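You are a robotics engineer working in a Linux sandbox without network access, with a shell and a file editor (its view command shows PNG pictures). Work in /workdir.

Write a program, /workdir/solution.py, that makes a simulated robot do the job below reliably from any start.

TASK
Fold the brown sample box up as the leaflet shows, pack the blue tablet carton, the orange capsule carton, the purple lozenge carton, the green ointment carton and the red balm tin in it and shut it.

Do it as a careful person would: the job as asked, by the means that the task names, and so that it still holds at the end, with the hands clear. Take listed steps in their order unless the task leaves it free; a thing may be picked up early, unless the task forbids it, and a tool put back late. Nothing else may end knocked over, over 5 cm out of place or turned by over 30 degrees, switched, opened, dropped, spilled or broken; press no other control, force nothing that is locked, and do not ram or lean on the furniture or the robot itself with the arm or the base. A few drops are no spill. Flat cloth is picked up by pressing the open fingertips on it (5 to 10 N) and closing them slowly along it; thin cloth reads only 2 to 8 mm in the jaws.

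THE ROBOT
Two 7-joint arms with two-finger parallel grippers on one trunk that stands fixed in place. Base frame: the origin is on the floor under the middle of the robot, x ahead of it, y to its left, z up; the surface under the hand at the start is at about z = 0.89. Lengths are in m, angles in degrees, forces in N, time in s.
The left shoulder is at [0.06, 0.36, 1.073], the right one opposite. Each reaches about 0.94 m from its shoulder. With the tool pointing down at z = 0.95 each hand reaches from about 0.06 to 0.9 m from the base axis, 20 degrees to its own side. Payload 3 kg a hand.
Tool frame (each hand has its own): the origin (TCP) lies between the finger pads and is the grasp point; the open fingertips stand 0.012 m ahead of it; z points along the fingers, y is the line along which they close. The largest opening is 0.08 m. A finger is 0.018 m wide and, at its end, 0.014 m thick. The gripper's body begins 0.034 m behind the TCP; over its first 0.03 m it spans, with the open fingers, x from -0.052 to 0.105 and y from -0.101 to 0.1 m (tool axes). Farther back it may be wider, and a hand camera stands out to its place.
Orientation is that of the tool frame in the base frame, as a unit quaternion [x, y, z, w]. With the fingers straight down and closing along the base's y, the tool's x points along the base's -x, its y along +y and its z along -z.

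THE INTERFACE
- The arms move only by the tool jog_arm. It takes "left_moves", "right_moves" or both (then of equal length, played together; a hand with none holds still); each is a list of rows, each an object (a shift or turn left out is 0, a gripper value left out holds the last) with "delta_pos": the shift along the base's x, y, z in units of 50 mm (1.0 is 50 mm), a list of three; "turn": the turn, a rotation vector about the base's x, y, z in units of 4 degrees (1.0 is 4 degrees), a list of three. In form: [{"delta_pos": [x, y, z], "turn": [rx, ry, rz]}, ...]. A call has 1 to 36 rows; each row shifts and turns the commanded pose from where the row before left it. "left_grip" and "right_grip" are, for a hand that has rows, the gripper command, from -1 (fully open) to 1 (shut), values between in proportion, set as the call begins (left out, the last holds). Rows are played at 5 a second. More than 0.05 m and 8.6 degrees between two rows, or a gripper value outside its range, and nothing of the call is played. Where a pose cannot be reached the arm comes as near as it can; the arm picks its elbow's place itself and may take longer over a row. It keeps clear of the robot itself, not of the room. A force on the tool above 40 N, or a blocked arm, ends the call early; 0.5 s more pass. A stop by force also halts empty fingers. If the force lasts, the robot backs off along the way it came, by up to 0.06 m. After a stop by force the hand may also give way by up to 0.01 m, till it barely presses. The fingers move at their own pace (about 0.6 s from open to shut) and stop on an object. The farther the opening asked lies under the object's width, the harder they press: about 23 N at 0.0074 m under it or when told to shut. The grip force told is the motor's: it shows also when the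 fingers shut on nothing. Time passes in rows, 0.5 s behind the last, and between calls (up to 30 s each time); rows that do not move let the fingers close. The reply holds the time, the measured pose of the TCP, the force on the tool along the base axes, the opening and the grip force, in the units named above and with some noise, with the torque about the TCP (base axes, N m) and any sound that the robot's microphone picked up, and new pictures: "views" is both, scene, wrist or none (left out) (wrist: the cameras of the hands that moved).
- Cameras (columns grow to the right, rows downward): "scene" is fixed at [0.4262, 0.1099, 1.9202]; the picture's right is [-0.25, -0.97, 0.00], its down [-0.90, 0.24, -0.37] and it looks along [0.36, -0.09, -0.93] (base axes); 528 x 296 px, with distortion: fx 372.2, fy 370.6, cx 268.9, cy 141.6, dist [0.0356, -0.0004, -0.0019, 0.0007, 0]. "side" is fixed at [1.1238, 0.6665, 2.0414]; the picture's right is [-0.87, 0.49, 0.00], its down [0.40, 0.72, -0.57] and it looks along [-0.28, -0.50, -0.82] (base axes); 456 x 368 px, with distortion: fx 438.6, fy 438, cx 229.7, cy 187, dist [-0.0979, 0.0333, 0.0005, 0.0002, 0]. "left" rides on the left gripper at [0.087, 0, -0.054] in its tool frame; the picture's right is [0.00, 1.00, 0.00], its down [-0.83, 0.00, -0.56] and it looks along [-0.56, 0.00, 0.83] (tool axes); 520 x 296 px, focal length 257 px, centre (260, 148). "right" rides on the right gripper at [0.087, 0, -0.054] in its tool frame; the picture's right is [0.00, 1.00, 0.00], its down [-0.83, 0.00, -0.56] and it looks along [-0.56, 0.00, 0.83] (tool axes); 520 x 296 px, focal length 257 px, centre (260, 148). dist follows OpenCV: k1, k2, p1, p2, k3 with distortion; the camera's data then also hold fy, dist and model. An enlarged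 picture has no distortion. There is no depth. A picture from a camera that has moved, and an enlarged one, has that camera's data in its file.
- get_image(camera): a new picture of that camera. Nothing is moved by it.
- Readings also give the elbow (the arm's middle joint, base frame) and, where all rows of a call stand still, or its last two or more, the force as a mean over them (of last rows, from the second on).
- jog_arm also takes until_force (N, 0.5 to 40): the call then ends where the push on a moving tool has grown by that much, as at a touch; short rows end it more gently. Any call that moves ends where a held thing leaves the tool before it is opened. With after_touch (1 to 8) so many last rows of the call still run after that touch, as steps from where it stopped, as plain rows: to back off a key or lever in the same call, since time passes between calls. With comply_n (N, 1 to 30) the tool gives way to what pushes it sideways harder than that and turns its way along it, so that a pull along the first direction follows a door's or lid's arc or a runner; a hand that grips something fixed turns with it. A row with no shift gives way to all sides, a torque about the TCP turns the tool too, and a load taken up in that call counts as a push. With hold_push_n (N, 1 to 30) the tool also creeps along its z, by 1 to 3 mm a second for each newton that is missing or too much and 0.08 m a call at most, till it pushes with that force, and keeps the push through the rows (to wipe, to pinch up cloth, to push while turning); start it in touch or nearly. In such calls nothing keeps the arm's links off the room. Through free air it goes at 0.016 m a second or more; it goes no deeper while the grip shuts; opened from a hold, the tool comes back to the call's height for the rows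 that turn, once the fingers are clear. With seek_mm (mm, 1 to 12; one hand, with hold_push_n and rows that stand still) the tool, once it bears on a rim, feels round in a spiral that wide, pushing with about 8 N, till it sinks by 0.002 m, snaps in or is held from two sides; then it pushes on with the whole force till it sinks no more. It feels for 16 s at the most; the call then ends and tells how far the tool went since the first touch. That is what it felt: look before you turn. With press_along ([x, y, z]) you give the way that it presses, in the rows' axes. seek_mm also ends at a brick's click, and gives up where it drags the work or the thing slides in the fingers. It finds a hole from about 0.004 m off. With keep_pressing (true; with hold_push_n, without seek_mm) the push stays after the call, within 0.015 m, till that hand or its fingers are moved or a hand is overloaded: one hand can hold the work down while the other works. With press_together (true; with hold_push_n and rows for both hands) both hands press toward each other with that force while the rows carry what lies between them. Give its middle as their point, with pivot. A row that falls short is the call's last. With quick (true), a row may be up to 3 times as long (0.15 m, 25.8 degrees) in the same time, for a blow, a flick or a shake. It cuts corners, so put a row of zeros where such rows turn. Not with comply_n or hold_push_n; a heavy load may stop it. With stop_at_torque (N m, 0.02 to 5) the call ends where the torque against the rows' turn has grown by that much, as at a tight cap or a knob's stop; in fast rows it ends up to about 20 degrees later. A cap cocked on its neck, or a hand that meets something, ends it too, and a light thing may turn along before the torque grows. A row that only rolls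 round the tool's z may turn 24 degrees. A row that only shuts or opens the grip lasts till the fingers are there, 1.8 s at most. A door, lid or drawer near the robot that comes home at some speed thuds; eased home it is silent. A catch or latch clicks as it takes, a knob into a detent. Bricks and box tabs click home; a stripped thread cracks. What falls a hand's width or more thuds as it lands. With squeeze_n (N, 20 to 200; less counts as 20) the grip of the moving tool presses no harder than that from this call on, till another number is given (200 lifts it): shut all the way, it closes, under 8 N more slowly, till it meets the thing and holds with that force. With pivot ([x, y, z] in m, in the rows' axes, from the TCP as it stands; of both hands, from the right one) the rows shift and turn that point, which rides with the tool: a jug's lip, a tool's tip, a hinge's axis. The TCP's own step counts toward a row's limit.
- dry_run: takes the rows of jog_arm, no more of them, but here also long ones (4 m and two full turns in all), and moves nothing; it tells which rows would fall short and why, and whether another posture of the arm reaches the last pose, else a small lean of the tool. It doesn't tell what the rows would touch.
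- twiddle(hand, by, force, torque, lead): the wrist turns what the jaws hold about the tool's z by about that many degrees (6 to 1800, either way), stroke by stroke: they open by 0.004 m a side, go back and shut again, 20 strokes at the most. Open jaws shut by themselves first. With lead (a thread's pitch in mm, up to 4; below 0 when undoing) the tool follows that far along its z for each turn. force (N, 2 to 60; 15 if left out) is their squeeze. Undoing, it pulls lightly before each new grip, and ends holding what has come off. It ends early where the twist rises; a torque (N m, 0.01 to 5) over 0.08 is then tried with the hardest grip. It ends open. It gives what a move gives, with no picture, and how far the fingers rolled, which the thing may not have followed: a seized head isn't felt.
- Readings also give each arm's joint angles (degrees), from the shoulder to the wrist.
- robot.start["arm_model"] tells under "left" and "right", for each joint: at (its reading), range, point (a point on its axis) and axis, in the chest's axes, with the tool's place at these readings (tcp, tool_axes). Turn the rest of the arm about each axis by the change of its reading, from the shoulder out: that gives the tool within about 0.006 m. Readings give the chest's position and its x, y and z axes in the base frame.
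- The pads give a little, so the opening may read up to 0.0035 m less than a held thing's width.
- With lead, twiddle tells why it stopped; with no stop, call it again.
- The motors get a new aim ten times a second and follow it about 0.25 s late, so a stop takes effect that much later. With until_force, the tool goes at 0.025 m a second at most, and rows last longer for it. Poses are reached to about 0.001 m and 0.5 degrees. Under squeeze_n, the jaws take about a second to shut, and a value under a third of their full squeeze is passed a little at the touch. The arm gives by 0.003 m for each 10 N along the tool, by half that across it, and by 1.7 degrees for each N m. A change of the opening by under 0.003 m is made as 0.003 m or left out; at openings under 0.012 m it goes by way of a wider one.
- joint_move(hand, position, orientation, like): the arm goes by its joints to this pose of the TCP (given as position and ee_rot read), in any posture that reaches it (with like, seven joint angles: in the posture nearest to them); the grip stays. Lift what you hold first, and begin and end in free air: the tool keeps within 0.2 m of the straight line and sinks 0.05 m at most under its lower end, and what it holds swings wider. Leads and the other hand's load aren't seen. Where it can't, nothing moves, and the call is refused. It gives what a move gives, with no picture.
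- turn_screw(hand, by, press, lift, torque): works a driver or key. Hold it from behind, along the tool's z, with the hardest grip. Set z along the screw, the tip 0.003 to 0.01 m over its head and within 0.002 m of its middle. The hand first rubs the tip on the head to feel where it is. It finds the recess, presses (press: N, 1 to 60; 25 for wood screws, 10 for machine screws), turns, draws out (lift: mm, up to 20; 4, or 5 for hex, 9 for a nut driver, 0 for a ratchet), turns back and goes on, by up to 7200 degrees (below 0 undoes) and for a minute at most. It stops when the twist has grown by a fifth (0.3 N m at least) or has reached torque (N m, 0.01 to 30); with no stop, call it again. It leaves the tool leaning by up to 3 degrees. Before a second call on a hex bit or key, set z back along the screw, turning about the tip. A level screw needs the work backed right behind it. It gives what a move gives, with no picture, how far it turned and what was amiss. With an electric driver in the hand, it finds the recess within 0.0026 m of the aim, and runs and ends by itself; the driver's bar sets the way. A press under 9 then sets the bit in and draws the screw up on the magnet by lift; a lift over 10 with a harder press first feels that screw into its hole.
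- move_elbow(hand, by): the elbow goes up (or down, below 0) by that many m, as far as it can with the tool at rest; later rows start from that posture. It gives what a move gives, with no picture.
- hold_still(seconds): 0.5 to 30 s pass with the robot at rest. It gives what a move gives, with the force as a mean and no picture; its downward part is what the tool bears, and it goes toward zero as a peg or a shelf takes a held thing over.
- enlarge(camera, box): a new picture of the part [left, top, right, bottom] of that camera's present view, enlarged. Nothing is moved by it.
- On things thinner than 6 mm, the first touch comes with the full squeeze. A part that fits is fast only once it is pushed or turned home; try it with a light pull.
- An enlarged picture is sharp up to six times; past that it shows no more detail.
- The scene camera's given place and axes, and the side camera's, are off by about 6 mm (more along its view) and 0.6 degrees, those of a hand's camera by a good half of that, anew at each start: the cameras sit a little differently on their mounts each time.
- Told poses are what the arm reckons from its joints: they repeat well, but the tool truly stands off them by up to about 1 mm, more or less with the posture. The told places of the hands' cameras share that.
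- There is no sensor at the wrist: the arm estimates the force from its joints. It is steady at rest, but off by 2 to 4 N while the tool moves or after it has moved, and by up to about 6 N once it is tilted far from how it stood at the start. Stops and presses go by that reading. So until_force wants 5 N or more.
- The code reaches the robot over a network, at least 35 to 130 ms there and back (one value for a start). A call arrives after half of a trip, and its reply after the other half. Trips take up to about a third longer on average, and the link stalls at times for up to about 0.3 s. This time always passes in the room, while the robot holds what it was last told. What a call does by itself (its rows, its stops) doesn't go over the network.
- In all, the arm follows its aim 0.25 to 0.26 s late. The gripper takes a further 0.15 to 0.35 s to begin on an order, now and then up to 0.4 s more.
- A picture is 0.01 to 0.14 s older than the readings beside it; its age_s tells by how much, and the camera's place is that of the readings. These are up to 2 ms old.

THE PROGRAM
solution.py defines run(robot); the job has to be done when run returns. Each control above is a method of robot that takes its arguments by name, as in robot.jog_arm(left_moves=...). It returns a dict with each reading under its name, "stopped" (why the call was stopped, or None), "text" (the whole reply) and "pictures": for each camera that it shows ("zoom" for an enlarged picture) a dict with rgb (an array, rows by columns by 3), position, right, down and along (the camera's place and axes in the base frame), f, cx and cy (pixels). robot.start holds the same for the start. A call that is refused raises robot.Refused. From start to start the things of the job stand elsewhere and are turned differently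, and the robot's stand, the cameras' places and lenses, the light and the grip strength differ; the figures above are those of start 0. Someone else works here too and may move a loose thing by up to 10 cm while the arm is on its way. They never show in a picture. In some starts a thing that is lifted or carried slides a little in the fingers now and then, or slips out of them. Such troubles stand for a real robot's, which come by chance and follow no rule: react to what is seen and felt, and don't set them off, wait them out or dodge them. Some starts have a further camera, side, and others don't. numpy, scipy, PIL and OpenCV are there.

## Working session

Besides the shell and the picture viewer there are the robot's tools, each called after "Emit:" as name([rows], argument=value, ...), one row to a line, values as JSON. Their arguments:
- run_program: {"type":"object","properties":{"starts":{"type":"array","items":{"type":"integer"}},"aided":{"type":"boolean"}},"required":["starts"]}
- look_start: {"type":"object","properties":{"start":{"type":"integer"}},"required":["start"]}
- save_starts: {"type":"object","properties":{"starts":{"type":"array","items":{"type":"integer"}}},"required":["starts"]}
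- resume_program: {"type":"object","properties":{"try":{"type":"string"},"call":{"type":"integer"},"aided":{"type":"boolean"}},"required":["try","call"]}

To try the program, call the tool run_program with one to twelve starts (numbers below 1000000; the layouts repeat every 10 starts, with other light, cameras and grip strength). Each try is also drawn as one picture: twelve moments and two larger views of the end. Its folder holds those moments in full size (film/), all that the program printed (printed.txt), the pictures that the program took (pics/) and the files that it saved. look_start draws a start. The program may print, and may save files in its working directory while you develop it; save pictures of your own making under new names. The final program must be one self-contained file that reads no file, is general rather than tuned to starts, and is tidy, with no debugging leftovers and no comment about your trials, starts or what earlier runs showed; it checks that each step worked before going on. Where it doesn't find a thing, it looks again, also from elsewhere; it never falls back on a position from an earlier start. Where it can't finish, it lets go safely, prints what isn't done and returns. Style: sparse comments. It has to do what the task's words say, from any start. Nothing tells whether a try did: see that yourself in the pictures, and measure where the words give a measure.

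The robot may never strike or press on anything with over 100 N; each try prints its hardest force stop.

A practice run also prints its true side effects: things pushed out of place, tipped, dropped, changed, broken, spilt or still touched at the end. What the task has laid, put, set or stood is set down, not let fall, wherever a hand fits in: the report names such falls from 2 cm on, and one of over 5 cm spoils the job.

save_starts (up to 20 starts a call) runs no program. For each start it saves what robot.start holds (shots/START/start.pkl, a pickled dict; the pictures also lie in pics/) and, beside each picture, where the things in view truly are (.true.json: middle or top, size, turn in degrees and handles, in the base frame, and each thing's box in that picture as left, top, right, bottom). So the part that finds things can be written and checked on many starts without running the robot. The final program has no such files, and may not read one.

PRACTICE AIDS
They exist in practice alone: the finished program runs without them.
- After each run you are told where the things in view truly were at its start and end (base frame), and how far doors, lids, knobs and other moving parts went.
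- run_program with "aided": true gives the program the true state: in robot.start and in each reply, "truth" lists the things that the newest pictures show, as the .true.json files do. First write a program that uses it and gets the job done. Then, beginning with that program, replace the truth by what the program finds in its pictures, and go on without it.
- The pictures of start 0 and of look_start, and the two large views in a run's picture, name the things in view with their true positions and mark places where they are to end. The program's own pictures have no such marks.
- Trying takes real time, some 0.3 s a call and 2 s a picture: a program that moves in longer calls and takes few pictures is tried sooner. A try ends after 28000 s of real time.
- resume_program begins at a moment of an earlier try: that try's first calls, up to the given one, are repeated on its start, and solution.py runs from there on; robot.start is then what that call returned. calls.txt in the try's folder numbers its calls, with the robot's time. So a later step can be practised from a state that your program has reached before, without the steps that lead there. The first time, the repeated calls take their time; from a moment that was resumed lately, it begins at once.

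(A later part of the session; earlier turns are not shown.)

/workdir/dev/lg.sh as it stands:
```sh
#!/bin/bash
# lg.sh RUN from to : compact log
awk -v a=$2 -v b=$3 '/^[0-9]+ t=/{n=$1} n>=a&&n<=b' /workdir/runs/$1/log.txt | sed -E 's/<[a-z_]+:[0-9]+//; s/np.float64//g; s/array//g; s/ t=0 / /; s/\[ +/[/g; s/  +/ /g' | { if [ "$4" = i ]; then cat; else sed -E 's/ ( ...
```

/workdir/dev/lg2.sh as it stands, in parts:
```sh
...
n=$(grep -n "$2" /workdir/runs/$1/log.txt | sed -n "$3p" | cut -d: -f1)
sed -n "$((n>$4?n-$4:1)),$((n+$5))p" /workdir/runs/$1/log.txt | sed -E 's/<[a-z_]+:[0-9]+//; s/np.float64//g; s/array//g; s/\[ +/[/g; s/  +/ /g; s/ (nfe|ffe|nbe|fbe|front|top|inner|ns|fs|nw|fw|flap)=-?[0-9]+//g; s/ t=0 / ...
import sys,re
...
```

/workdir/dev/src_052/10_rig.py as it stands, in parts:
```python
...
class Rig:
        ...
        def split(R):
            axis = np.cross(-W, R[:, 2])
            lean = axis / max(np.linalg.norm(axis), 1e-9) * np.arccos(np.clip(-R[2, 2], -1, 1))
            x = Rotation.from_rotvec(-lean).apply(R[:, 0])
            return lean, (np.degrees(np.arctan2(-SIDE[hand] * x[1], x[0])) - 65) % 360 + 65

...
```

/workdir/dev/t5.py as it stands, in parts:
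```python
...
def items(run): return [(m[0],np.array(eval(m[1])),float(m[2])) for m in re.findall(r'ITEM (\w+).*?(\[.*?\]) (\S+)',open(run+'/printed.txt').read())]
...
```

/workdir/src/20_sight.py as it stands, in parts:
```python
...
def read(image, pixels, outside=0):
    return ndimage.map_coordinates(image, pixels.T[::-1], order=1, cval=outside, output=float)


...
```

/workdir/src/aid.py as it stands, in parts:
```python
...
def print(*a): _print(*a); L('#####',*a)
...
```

```bash
cd /workdir && grep -h "POSED" runs/053_*/log.txt | sed -E 's/np.float64//g; s/array//g; s/\[ +/[/g; s/  +/ /g' | awk '{print}' | sort -k3,3n | sed -E 's/ x \[.*\] z / z /' | head -48 | cut -c1-150; echo; for s in 60 61 62 63 64 65 66 67 68 69; do grep -B4 "passed its limit" runs/053_start$s/log.txt | grep "fold_panel\|#####" | grep -v "#####" | tail -2 | sed -E 's/<[a-z_]+:[0-9]+//; s/\[ +/[/g; s/  +/ /g' | cut -c1-150; done
```

```text
 POSED red -0.01 [26.8 -54. 24.1] z [-0.08 0.72 0.69] TRUE (([160.8, -144.8, 9. ]), -39, 0)
 POSED red -0.00 [-12. -44.9 24.6] z [-0.59 -0.75 -0.3 ] TRUE (([159.5, -138.6, 9. ]), -39, 0)
 POSED red -0.00 [20.7 -52.8 23.8] z [0.03 -0.72 -0.69] TRUE (([160.5, -143.7, 9. ]), -40, 0)
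 POSED red 0.00 [-109.5 -63. 86.9] z [-0.44 0.05 0.9 ] TRUE (([48.9, -142.5, 9. ]), -107, 0)
 POSED red 0.00 [-15.8 -32. 45.5] z [0.72 0.19 -0.67] TRUE (([160.5, -143.7, 9. ]), -40, 0)
 POSED red 0.00 [-20.1 -29. 40.3] z [0.71 0.05 -0.7 ] TRUE (([160.5, -143.7, 9. ]), -40, 0)
 POSED red 0.00 [-37.8 -23. 35. ] z [0.98 -0.2 0.05] TRUE (([159.5, -138.6, 9. ]), -39, 0)
 POSED red 0.00 [48.9 2.9 85.4] z [0.8 0.34 0.5 ] TRUE (([159.5, -138.6, 9. ]), -39, 0)
 POSED red 0.00 [7.2 -184.5 104.7] z [-0.23 -0.51 0.83] TRUE (([49.3, -149.6, 9. ]), -96, 0)
 POSED purple 0.09 [28.9 -21.5 24.4] z [0.06 -0.58 0.82] TRUE (([29.1, -24.3, 20. ]), -179, 30)
 POSED purple 0.13 [292.5 293.1 11. ] z [0. 0.06 1. ] TRUE (([291.9, 291.8, 13. ]), -173, 0)
 POSED purple 0.13 [292.8 292.8 10.7] z [-0.01 0.08 1. ] TRUE (([291.9, 291.8, 13. ]), -173, 0)
 POSED purple 0.13 [293. 293.3 10.8] z [0. 0.06 1. ] TRUE (([291.9, 291.8, 13. ]), -173, 0)
 POSED purple 0.14 [162.8 374.9 10.7] z [-0.02 0.06 1. ] TRUE (([161.5, 375.5, 13. ]), -139, 0)
 POSED purple 0.14 [162.8 375.7 10.3] z [-0.02 0.04 1. ] TRUE (([161.5, 375.5, 13. ]), -139, 0)
 POSED purple 0.14 [163.2 375.2 10.5] z [-0.02 0.05 1. ] TRUE (([161.5, 375.5, 13. ]), -139, 0)
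 POSED purple 0.18 [215.7 549.8 30.2] z [-0.52 -0.48 0.71] TRUE (([216.4, 571.5, 9. ]), -169, 0)
 POSED purple 0.18 [285.4 260.9 10.2] z [-0.01 0.03 1. ] TRUE (([284.8, 261.8, 13. ]), -184, 0)
 POSED purple 0.19 [216.6 550.8 28.5] z [-0.41 -0.5 0.76] TRUE (([216.4, 571.5, 9. ]), -169, 0)
 POSED purple 0.19 [216.6 552. 26.1] z [-0.33 -0.47 0.82] TRUE (([216.4, 571.5, 9. ]), -169, 0)
 POSED purple 0.19 [284.9 261.4 10.4] z [-0. 0.04 1. ] TRUE (([284.8, 261.8, 13. ]), -184, 0)
 POSED purple 0.19 [285. 261.5 9.9] z [-0.01 0.03 1. ] TRUE (([284.8, 261.8, 13. ]), -184, 0)
 POSED red 0.20 [51.2 -83.5 24.9] z [-0. -0.98 -0.19] TRUE (([50.1, -85.1, 23. ]), 2, 91)
 POSED purple 0.21 [256.1 318.9 11.9] z [-0.01 0.04 1. ] TRUE (([255.4, 318.5, 13. ]), -185, 0)
 POSED green 0.25 [82.8 -27.1 43.9] z [-0.79 -0.05 0.61] TRUE (([83.4, -27.4, 48. ]), -172, 53)
 POSED green 0.27 [76.2 -30.4 43.5] z [-0.7 0.02 0.71] TRUE (([76.6, -29.8, 44. ]), -174, 44)
 POSED red 0.27 [49. -143.6 9.8] z [0.01 0. -1. ] TRUE (([48.9, -142.5, 9. ]), -107, 0)
 POSED red 0.27 [50.2 -46.2 24. ] z [0.15 -0.9 -0.4 ] TRUE (([49.1, -43. , 27. ]), -115, 47)
 POSED red 0.28 [160.1 -146.6 9.7] z [0. -0. -1.] TRUE (([160.8, -144.8, 9. ]), -39, 0)
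 POSED blue 0.29 [-31.7 -100. 33.2] z [0.05 -0.81 0.58] TRUE (([-29.8, -99.2, 35. ]), -88, 55)
 POSED green 0.29 [111.9 72. 22.5] z [0.17 -0.27 0.95] TRUE (([116.4, 78.7, 25. ]), 167, 19)
 POSED purple 0.29 [29.1 -23. 22.1] z [-0.02 -0.57 0.82] TRUE (([29.1, -24.3, 20. ]), -179, 30)
 POSED green 0.30 [53.7 -30.6 36.4] z [-0.53 -0.02 0.85] TRUE (([55.2, -29.9, 36. ]), -171, 31)
 POSED purple 0.30 [75.8 -9.3 32.9] z [-0.83 -0.02 0.56] TRUE (([74.6, -8.1, 35. ]), 180, 54)
 POSED orange 0.31 [12.5 -46.6 35.1] z [-0.02 0.77 0.63] TRUE (([11.1, -44. , 37. ]), -90, 52)
 POSED green 0.32 [2.1 392. 36.7] z [-0.38 -0.32 0.87] TRUE (([3.7, 392.5, 38. ]), -166, 30)
 POSED green 0.32 [55.9 -27.8 36. ] z [-0.54 0.03 0.84] TRUE (([56.4, -27.9, 37. ]), -183, 32)
 POSED green 0.32 [59.3 -26.5 36.2] z [-0.57 -0.07 0.82] TRUE (([62.1, -28.1, 38. ]), 175, 34)
 POSED green 0.32 [95.8 -26.8 57.7] z [-0.01 0.11 0.99] TRUE (([98.2, -25.9, 58. ]), 178, 1)
 POSED orange 0.32 [11.3 -99.9 32. ] z [0.04 -0.76 0.65] TRUE (([14., -100., 34.]), -89, 52)
 POSED green 0.33 [85.3 397.8 17.6] z [-0.08 0.38 0.92] TRUE (([80.1, 397. , 10. ]), 178, 0)
 POSED red 0.33 [24.5 -136.2 9.9] z [-0.02 0. -1. ] TRUE (([25.7, -134.5, 9. ]), -84, 0)
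 POSED red 0.33 [47.4 -174. 9.8] z [0.01 0.01 -1. ] TRUE (([47.7, -172. , 9. ]), 109, 180)
 POSED red 0.33 [48.7 -151.6 9.8] z [0.01 0.01 -1. ] TRUE (([49.3, -149.6, 9. ]), -96, 0)
 POSED red 0.33 [51.1 -109.6 9.6] z [0. 0. 1.] TRUE (([52. , -107.9, 9. ]), 121, 0)
 POSED green 0.34 [52.6 -28.1 34.4] z [-0.48 0.18 0.86] TRUE (([54. , -26.2, 35. ]), 175, 30)
 POSED green 0.34 [65. -28.3 34.3] z [-0.55 0.1 0.83] TRUE (([64.9, -27.2, 38. ]), 178, 35)
 POSED green 0.34 [86.1 399.8 21.5] z [-0.15 0.23 0.96] TRUE (([79.6, 397. , 10. ]), 178, 0)

59 t=104 press:869 | R [-108.2 12.1 2. ] F[-5 1 24] o79.3 g0
60 t=105 fold_panel:951 | R [-106.6 12. 2.5] F[-3 0 5] o62.3 g0
345 t=734 fold_panel:960 | L [-94.2 222.8 13.7] F[-5 0 -2] o66.0 g2
346 t=735 fold_panel:961 | L [-94. 222.8 13.7] F[0 -1 0] o80.0 g0
259 t=563 press:869 | L [44.2 263.1 1.5] F[-6 2 22] o80.0 g0
260 t=564 fold_panel:951 | L [45.5 261.2 1.5] F[1 2 2] o62.3 g1
285 t=632 press:869 | L [-96.1 222.4 0.4] F[-4 3 23] o79.3 g0
286 t=633 fold_panel:951 | L [-93.2 222. 1. ] F[0 -1 5] o69.2 g0
283 t=620 press:869 | L [-96.5 222.9 0.6] F[-5 3 22] o79.5 g0
284 t=621 fold_panel:951 | L [-92.8 222.8 0.8] F[-2 1 2] o71.9 g0
287 t=631 fold_panel:960 | L [-93.5 222.8 13.8] F[-5 0 -3] o66.2 g3
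288 t=632 fold_panel:961 | L [-93.2 222.7 13.3] F[-1 0 -1] o80.0 g0
```

```bash
cd /workdir && f(){ sed -E 's/<[a-z_]+:[0-9]+//; s/\[ +/[/g; s/  +/ /g; s/\(the readings.*//' | grep -v "PIC\|overhang\|settle" | cut -c1-150; }; for s in 60 61 62 63 65 66 67 68 69; do echo == $s;  grep -B9 -m1 "! .*passed its limit" runs/053_start$s/log.txt | f | grep -v tuck | tail -8; done; echo; dev/lg.sh 053_start69 44 66 | f;  dev/lg.sh 053_start69 296 320 | f
```

```text
== 60
54 t=99 press:867 | L [24.3 107.8 6.4] F[-1 1 19] o70.2 g1
55 t=100 press:869 | L [24.3 107.9 6.3] F[-4 2 28] o70.2 g0
56 t=101 hold:882 | R [-108.1 12.4 32. ] F[1 1 -1] o80.0 g0
57 t=102 press:865 | R [-108.2 12.6 7.5] F[0 0 1] o80.0 g0
58 t=103 press:867 | R [-108.2 12.1 2.1] F[-2 2 15] o79.3 g0
59 t=104 press:869 | R [-108.2 12.1 2. ] F[-5 1 24] o79.3 g0
60 t=105 fold_panel:951 | R [-106.6 12. 2.5] F[-3 0 5] o62.3 g0
 ! stopped in row 1 (right hand): the force on the tool passed its limit at 40 N 
== 61
== 62
836 t=1975 press:865 | R [0.4 -66.6 64.5] F[0 -2 2] o50.0 g0
837 t=1976 press:867 | R [0.8 -67.8 57.9] F[-2 -2 23] o50.0 g0
838 t=1977 press:869 | R [0.8 -67.8 57.9] F[-2 -2 22] o50.0 g0
 ! stopped in row 34 (left hand): the force on the tool passed its limit at 43 N 
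== 63
82 t=168 press:867 | L [25.2 107.9 7.1] F[-3 0 20] o69.8 g0
83 t=168 press:869 | L [25.2 107.9 7. ] F[-2 -2 24] o69.8 g0
84 t=169 hold:882 | R [-107.4 12.1 32.2] F[0 1 2] o80.0 g0
85 t=170 press:865 | R [-107.6 12.1 7.6] F[-1 1 0] o80.0 g0
86 t=172 press:867 | R [-108.1 11.7 1.7] F[-3 -2 16] o79.7 g0
87 t=172 press:869 | R [-108.2 11.7 1.7] F[-3 -2 21] o79.7 g0
88 t=174 fold_panel:951 | R [-105.3 12.4 2. ] F[-1 1 3] o72.8 g0
 ! stopped in row 1 (right hand): the force on the tool passed its limit at 40 N 
== 65
254 t=558 press:867 | R [-60.9 195.8 8.6] F[-1 0 15] o69.6 g0
255 t=559 press:869 | R [-60.8 195.7 8.4] F[0 0 23] o69.6 g0
256 t=560 hold:882 | L [44.6 262.9 32.3] F[1 -1 -2] o80.0 g0
257 t=561 press:865 | L [44.8 263.5 7.4] F[1 0 0] o80.0 g0
258 t=562 press:867 | L [44.2 263.1 1.6] F[-3 1 14] o80.0 g0
259 t=563 press:869 | L [44.2 263.1 1.5] F[-6 2 22] o80.0 g0
260 t=564 fold_panel:951 | L [45.5 261.2 1.5] F[1 2 2] o62.3 g1
 ! stopped in row 1 (right hand): the force on the tool passed its limit at 40 N 
== 66
280 t=627 press:867 | R [24.8 140.6 6.8] F[-3 1 16] o69.6 g0
281 t=628 press:869 | R [24.8 140.5 6.7] F[-1 2 23] o69.6 g0
282 t=629 hold:882 | L [-96.9 222.9 30.6] F[1 -1 2] o80.0 g0
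283 t=630 press:865 | L [-96.7 222.8 7.4] F[2 0 3] o80.0 g0
284 t=631 press:867 | L [-96.2 222.5 0.7] F[-2 2 20] o79.4 g0
285 t=632 press:869 | L [-96.1 222.4 0.4] F[-4 3 23] o79.3 g0
286 t=633 fold_panel:951 | L [-93.2 222. 1. ] F[0 -1 5] o69.2 g0
 ! stopped in row 1 (left hand): the force on the tool passed its limit at 40 N 
== 67
750 t=1728 press:865 | R [-0.1 -66.4 64.1] F[0 1 4] o50.1 g0
751 t=1729 press:867 | R [-0.3 -66.7 55.9] F[0 2 20] o49.8 g0
752 t=1730 press:869 | R [-0.3 -66.7 55.9] F[0 3 20] o49.8 g0
 ! stopped in row 35 (left hand): the force on the tool passed its limit at 48 N 
== 68
278 t=615 press:867 | R [25. 139.9 6.3] F[-1 0 15] o69.6 g0
279 t=616 press:869 | R [25. 139.9 6.2] F[0 0 22] o69.6 g0
280 t=617 hold:882 | L [-96.9 222.8 32.1] F[-1 2 1] o79.9 g0
281 t=618 press:865 | L [-97.2 222.9 8.7] F[-1 1 2] o79.9 g0
282 t=619 press:867 | L [-96.5 222.8 1.1] F[-4 4 16] o79.5 g0
283 t=620 press:869 | L [-96.5 222.9 0.6] F[-5 3 22] o79.5 g0
284 t=621 fold_panel:951 | L [-92.8 222.8 0.8] F[-2 1 2] o71.9 g0
 ! stopped in row 1 (left hand): the force on the tool passed its limit at 40 N 
== 69
282 t=625 press:867 | L [-96.3 223.1 0.3] F[-6 4 14] o79.5 g0
283 t=626 press:869 | L [-96.3 222.9 -0.5] F[-8 5 22] o79.4 g0
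284 t=627 fold_panel:951 | L [-93.3 223. 0.4] F[-7 4 25] o72.6 g17
285 t=628 fold_panel:952 | L [-93.3 223. 0.4] F[-7 4 25] o72.6 g17
286 t=630 fold_panel:959 | L [-92. 222.8 8.1] F[-9 4 23] o70.7 g16
287 t=631 fold_panel:960 | L [-93.5 222.8 13.8] F[-5 0 -3] o66.2 g3
288 t=632 fold_panel:961 | L [-93.2 222.7 13.3] F[-1 0 -1] o80.0 g0
 ! stopped in row 2 (right hand): the force on the tool passed its limit at 40 N 

44 t=92 approach:767 | L [25.5 108. 44.9] F[1 1 -2] o69.9 g0 | R [-105.6 11.9 88. ] F[1 -2 2] o80.0 g0
47 t=93 press:865 | L [25.2 107.3 12.3] F[0 1 -1] o69.9 g0
48 t=94 press:867 | L [24.7 107.8 6.3] F[-2 2 14] o70.1 g1
49 t=95 press:869 | L [24.7 107.8 6.1] F[-3 1 24] o70.1 g1
50 t=96 hold:882 | R [-108.8 12. 32.2] F[0 0 1] o80.0 g0
51 t=97 press:865 | R [-108. 12.1 8.1] F[0 1 1] o80.0 g0
52 t=99 press:867 | R [-108.4 11.8 2.1] F[-3 -3 17] o79.7 g0
53 t=100 press:869 | R [-108.4 11.8 2. ] F[-3 -1 21] o79.7 g0
54 t=101 fold_panel:951 | R [-106.9 12.2 2.2] F[-11 -4 22] o73.9 g16
55 t=102 fold_panel:952 | R [-107.1 12.2 2.1] F[-11 -5 24] o73.4 g16
56 t=103 fold_panel:959 | R [-105.6 12.1 10.8] F[-11 -4 19] o71.7 g18
57 t=104 fold_panel:960 | R [-106.4 12.5 15.7] F[-6 1 -2] o67.2 g3
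58 t=106 fold_panel:961 | R [-105.1 12.2 17.9] F[1 0 0] o80.0 g0
59 t=107 fold_panel:966 | R [-111.2 12.1 3.9] F[0 0 1] o79.8 g0
60 t=109 fold_panel:967 | R [-96.1 12.3 24.8] F[-7 -1 -2] o80.0 g0
61 t=110 fold_panel:966 | R [-110.6 12.4 3.8] F[0 1 0] o80.0 g0
62 t=114 fold_panel:967 | R [-66. 12.8 40.8] F[-5 -1 3] o80.0 g0
63 t=117 fold_panel:968 | R [-30.4 13.1 27.8] F[-6 -1 9] o80.0 g0
64 t=128 _w:1580 | L [26.4 108.5 6.1] F[1 1 23] o70.1 g1 | R [-29.6 13.1 27. ] F[-4 0 8] o80.0 g0
65 t=130 fold_panel:970 | R [-81.5 12.5 73.4] F[-1 -1 -3] o80.0 g0
66 t=131 let_go:885 | L [24.6 108.8 6.5] F[3 1 2] o69.8 g0
296 t=656 approach:767 | L [-97.2 221.8 89.1] F[0 0 -2] o80.0 g0 | R [23.8 140.7 46.5] F[-1 -2 0] o69.8 g0
299 t=657 press:865 | R [25.6 139.8 11. ] F[-1 -1 1] o69.8 g0
300 t=659 press:867 | R [24.5 140.2 6.9] F[-2 -1 17] o69.9 g0
301 t=660 press:869 | R [24.5 140.2 6.8] F[-5 -2 26] o69.9 g0
302 t=660 hold:882 | L [-96.3 222.6 32.9] F[0 1 -1] o80.0 g0
303 t=662 press:865 | L [-95.9 222.5 8.8] F[-1 1 -1] o80.0 g0
304 t=663 press:867 | L [-96.2 222.9 0.4] F[-3 3 16] o79.8 g0
305 t=664 press:869 | L [-96.1 222.8 0.1] F[-4 4 19] o79.7 g0
306 t=665 fold_panel:951 | L [-93.2 222.7 0.5] F[-7 3 19] o72.3 g16
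307 t=666 fold_panel:952 | L [-93.2 222.7 0.5] F[-7 3 19] o72.3 g17
308 t=667 fold_panel:959 | L [-92.5 222.5 8.6] F[-8 2 18] o67.2 g13
309 t=670 fold_panel:960 | L [-91.7 222.4 15.2] F[1 0 0] o66.6 g0
310 t=671 fold_panel:961 | L [-94.3 222.8 16. ] F[1 0 -1] o80.0 g0
311 t=672 fold_panel:966 | L [-96.1 222.8 2.4] F[-1 1 -2] o80.0 g0
312 t=675 fold_panel:967 | L [-82. 222.2 20.5] F[-5 0 -4] o80.0 g0
313 t=676 fold_panel:966 | L [-96.8 222.7 2.2] F[-2 0 0] o80.0 g0
314 t=680 fold_panel:967 | L [-57.3 222.1 31.3] F[-3 0 -2] o80.0 g0
315 t=682 fold_panel:968 | L [-26. 221.9 17.1] F[-3 1 3] o80.0 g0
316 t=693 _w:1580 | L [-25.8 221.9 17. ] F[-2 1 2] o80.0 g0 | R [24.9 140.2 6.8] F[-2 0 25] o69.9 g0
317 t=696 fold_panel:970 | L [-69.9 222.1 66.1] F[0 0 -2] o80.0 g0
318 t=697 let_go:885 | R [24.4 139.7 7.2] F[1 1 6] o69.8 g0
319 t=698 let_go:886 | R [22.8 113.3 83.1] F[0 -1 -2] o69.8 g0
320 t=707 look:734 | L [1.6 310.7 224.1] F[1 1 -4] o80.0 g0 | R [-1.2 -186.4 223.2] F[-2 -1 0] o79.8 g0
```

```bash
cd /workdir && grep -h "   !" runs/05[123]_*/log.txt | sed -E 's/[0-9]+(\.[0-9]+)?/N/g' | cut -c1-250 | sort | uniq -c | sort -rn | head -30; grep -n -B1 -A2 "approached as far" runs/053_start60/log.txt | head -24 | sed -E 's/\[ +/[/g; s/  +/ /g' | cut -c1-260; cat dev/m2.py; sed -n 1,80p dev/mock.py
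```

```text
    141    ! left hand out of reach, approached as far as the arm can: row N (row N: joint N at its end (N is at the shoulder); short by N m and N degrees)
     37    ! left hand out of reach, approached as far as the arm can: row N (row N: the arm is stretched; short by N m and N degrees)
     25    ! right hand out of reach, approached as far as the arm can: row N (row N: the arm is stretched; short by N m and N degrees)
     23    ! heard: click, click
     22    ! stopped in row N (left hand): the force on the tool passed its limit at N N (the readings are from after the stop); the commanded pose is now the measured one
     20    ! left hand out of reach, approached as far as the arm can: row N (row N: joint N, N at its end (N is at the shoulder); short by N m and N degrees)
     16    ! right hand out of reach, approached as far as the arm can: row N (row N: the arm would meet the other arm; short by N m and N degrees)
      9    ! stopped in row N (right hand): the held thing left the tool; the commanded pose is now the measured one
      9    ! stopped in row N (left hand): the held thing left the tool; the commanded pose is now the measured one
      5    ! stopped in row N (right hand): the force on the tool passed its limit at N N (the readings are from after the stop); the commanded pose is now the measured one
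611-501 t=1099 hover:1274<locate:1289 | L [190.6 500.2 208.5] F[0 0 1] o54.0 g0
612: ! left hand out of reach, approached as far as the arm can: row 4 (row 4: the arm is stretched; short by 0.006 m and 0.0 degrees)
613-502 t=0 hover:1275<locate:1289 PIC left ns=89 fs=89 nfe=90 ffe=90 front=89 top=86 inner=93 BOX [-0.7 1. ] -1 blu[-62 32 12]-90 ora[-17 30 12]-89 pur[229 569 9]-169 gre[79 398 10]179 red[182 -382 13]-91
614- SIGHT purple True (array([0.841, 0.612]), 11, 2) ('true at', array([0. , -1.8]), 0) [0.83, 0.96, 0.83, 1.1, 0.83, 0.94, 0.83, 1.1]
--
636-519 t=1137 inspect:800<locate:1286 | L [168.9 572.8 211.6] F[0 1 1] o79.8 g0
637: ! left hand out of reach, approached as far as the arm can: row 2 (row 2: the arm is stretched; short by 0.005 m and 0.0 degrees)
638-520 t=0 inspect:800<locate:1286 PIC left ns=89 fs=89 nfe=90 ffe=90 fbe=85 front=89 top=86 inner=93 BOX [-0.6 0.9] -1 blu[-62 31 12]-90 ora[-17 30 12]-89 pur[222 572 9]-168 gre[79 398 10]179 red[182 -382 13]-91
639-521 t=1144 inspect:800<locate:1286 | L [168.3 572.4 153.5] F[0 0 3] o79.8 g0
--
643-523 t=1148 hover:1274<locate:1289 | L [167.9 572. 213. ] F[-1 0 1] o53.8 g0
644: ! left hand out of reach, approached as far as the arm can: row 4 (row 4: the arm is stretched; short by 0.003 m and 4.0 degrees)
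645-524 t=0 hover:1275<locate:1289 PIC left ns=89 fs=89 nfe=90 ffe=90 fbe=85 front=89 top=86 inner=93 BOX [-0.6 0.9] -1 blu[-62 31 12]-90 ora[-17 30 12]-89 pur[222 572 9]-168 gre[79 398 10]179 red[182 -382 13]-91
646- SIGHT purple True (array([0.835, 0.612]), 12, np.float64(0.8720247143907169)) ('true at', array([0.4, 0.9]), 0) [0.59, 0.89, 0.75, 0.85, 0.26, 0.82, 0.34, 0.9]
647-525 t=1150 step_over:1294<take:1299 | L [168.5 570.1 214.2] F[0 0 1] o53.8 g0
648: ! left hand out of reach, approached as far as the arm can: row 4 (row 4: the arm is stretched; short by 0.003 m and 8.0 degrees)
649-526 t=1154 take:1300<bring_near:1346 | L [193.6 566.8 77.3] F[-1 0 1] o53.8 g0
650: ! left hand out of reach, approached as far as the arm can: row 16 (row 16: joint 7 at its end (1 is at the shoulder); short by 0.007 m and 6.0 degrees)
651-527 t=1156 take:1301<bring_near:1346 | L [193.3 567. 52.2] F[-1 1 2] o53.8 g0
652-##### Trying again: the purple lozenge carton is not between the fingers
--
654-529 t=1160 back_off:820<_pack:1572 | L [191.6 566.9 105.3] F[-1 0 2] o63.8 g0
655: ! left hand out of reach, approached as far as the arm can: row 7 (row 7: joint 7 at its end (1 is at the shoulder); short by 0.007 m and 0.0 degrees)
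656-530 t=1161 back_off:818<_pack:1572 | R [0.6 -188.2 225.5] F[1 -1 -2] o80.0 g0
import sys,os; os.chdir('/tmp'); sys.path.insert(0,'/workdir/dev')
from mock import Mock
import numpy as np
src=''.join(open('/workdir/src/'+f).read() for f in sorted(os.listdir('/workdir/src')) if f[0].isdigit())
G={}; exec(compile(src,'sol','exec'),G); globals().update({k:v for k,v in G.items() if not k.startswith('__')})
class M(Mock):
    def get_image(s,camera): return {'pictures':s.start['pictures']}
    def joint_move(s,**k): return dict(s.st)
r=M()
L=G['Looking']
def look(s,*h):
    s.views=s.views_from({h: (np.minimum(s.box.point([0, 62 + 260 * SIDE[h], 230]), [0.74, 1, 2]), leaning(h, 58)) for h in HANDS})
    print('look',r.st['clock'].__round__(),{k:round(v) for k,v in s.box.angles.items() if v})
L.look=look;  L.calibrate=lambda s:look(s); L.confirm=lambda s,*h:None
P={'blue':(0.7,-.3,-90),'orange':(.75,-.3,-80),'red':(.87,-.32,-180),'purple':(.95,.2,10),'green':(.95,.3,0)}
def sight(s,it,views,where=None):
    it.place=it.place or Place(*P[it.colour]); it.seen=True; it.upset=False; return True
L.sight=sight
F=G['Folding']; F.pinch=lambda s,h,t:s.rig.grip(h,t)
og=G['Rig'].grip
def grip(s,h,gap,force=200):
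    f=sys._getframe(1)
    if f.f_code.co_name=='take': gap=f.f_locals['grip'].width
    if f.f_code.co_name=='fold_panel': gap=76
    if f.f_code.co_name=='lock_tabs': s.clicks=2
    return og(s,h,gap,force)
G['Rig'].grip=grip
G['run'](r); print(r.st['clock'])
"""kinematic mock: prints waypoints in the box frame"""
import sys,pickle,numpy as np
from scipy.spatial.transform import Rotation as Rot
class Refused(Exception): pass
class Mock:
    Refused=Refused
    def __init__(s):
        s.start=pickle.load(open('/workdir/shots/0/start.pkl','rb')); s.st={k:v for k,v in s.start.items() if k not in('pictures','arm_model')}
        s.st.update(text='',stopped=None); s.trace=[]
    def jog_arm(s,**k):
        n=0
        for h in('left','right'):
            rows=k.get(h+'_moves') or []; n=max(n,len(rows)); assert len(rows)<=36
            if h+'_grip' in k: s.st[h+'_opening']=(1-k[h+'_grip'])*0.04
            for r in rows:
                d=np.array(r['delta_pos'])*.05; t=np.array(r['turn'])*4
                assert np.linalg.norm(d)<=.05 and np.linalg.norm(t)<=8.6
                s.st[h+'_position']=(np.array(s.st[h+'_position'])+d).tolist()
                s.st[h+'_ee_rot']=(Rot.from_rotvec(t,degrees=True)*Rot.from_quat(s.st[h+'_ee_rot'])).as_quat().tolist()
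                s.trace.append((h,np.array(s.st[h+'_position']),Rot.from_quat(s.st[h+'_ee_rot']).as_matrix(),s.st[h+'_opening']))
        s.st['clock']+=n*.2+.6
        return dict(s.st)
    def hold_still(s,seconds): s.st['clock']+=seconds; return dict(s.st)
    def move_elbow(s,**k): return dict(s.st)
    def get_image(s,camera): return dict(s.st)
```

```bash
cd /workdir && python3 - <<'E'
import glob,re,collections
S=collections.Counter(); ex={}
for f in sorted(glob.glob('/workdir/runs/05[23]_*/log.txt')):
    L=open(f).read().split('\n')
    for i,l in enumerate(L):
        if 'out of reach, appr' in l:
            j=i
            while not re.match(r'\d+ t=',L[j]): j-=1
            k=(f[14:17],re.sub(r':\d+','',L[j].split()[2]),re.search(r'\(row \d+: ([^;(]*)',l).group(1)); S[k]+=1; ex.setdefault(k,set()).add(f[-10:-8])
for k,v in sorted(S.items()): print(k,v,ex[k])
E
grep -B2 -A2 "carry.*" runs/053_start69/log.txt | grep -B1 -A2 "out of reach" | head -12 | sed -E 's/\[ +/[/g; s/  +/ /g' | cut -c1-200
```

```text
('052', 'hover<lay_out', 'the arm is stretched') 2 {'52', '55'}
('052', 'hover<stow', 'the arm is stretched') 1 {'54'}
('053', 'approach<hold', 'joint 5, 6 at its end ') 4 {'64'}
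('053', 'approach<slide', 'the arm is stretched') 1 {'61'}
('053', 'back_off<_pack', 'joint 7 at its end ') 14 {'60'}
('053', 'back_off<_pack', 'the arm is stretched') 1 {'61'}
('053', 'back_off<bring', 'the arm is stretched') 1 {'61'}
('053', 'back_off<crease', 'joint 5, 6 at its end ') 4 {'64'}
('053', 'back_off<run', 'joint 5, 6 at its end ') 1 {'64'}
('053', 'carry<_c', 'joint 1 at its end ') 2 {'60'}
('053', 'carry<_c', 'the arm is stretched') 13 {'65', '62', '69', '67', '66', '63', '61'}
('053', 'find<inspect', 'joint 7 at its end ') 8 {'60'}
('053', 'hover<locate', 'joint 5, 6 at its end ') 1 {'64'}
('053', 'hover<locate', 'joint 7 at its end ') 13 {'60'}
('053', 'hover<locate', 'the arm is stretched') 4 {'69', '66', '60'}
('053', 'inspect<locate', 'joint 7 at its end ') 43 {'60'}
('053', 'inspect<locate', 'the arm is stretched') 29 {'68', '60', '65', '69', '67', '66', '63', '61'}
('053', 'look<_pack', 'joint 7 at its end ') 34 {'60'}
('053', 'look<_pack', 'the arm is stretched') 6 {'61', '68'}
('053', 'look<crease', 'joint 5, 6 at its end ') 8 {'64'}
('053', 'look<lay_out', 'joint 5, 6 at its end ') 2 {'64'}
('053', 'step_over<take', 'joint 7 at its end ') 13 {'60'}
('053', 'step_over<take', 'the arm is stretched') 4 {'63', '69', '60', '67'}
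('053', 'take<bring_near', 'joint 7 at its end ') 7 {'60'}
('053', 'take<put_in', 'joint 7 at its end ') 7 {'60'}
653 t=1527 carry:1322<_c:1565 | L [109.8 -27.8 93.5] F[0 1 0] o26.1 g22
 ! left hand out of reach, approached as far as the arm can: row 6 (row 6: the arm is stretched; short by 0.007 m and 1.0 degrees)
654 t=1530 carry:1322<_c:1565 | L [136.3 70.7 92.9] F[0 1 -1] o26.1 g22
655 t=1534 carry:1322<_c:1565 | L [136.7 301.2 93.7] F[0 2 -1] o26.1 g22
```

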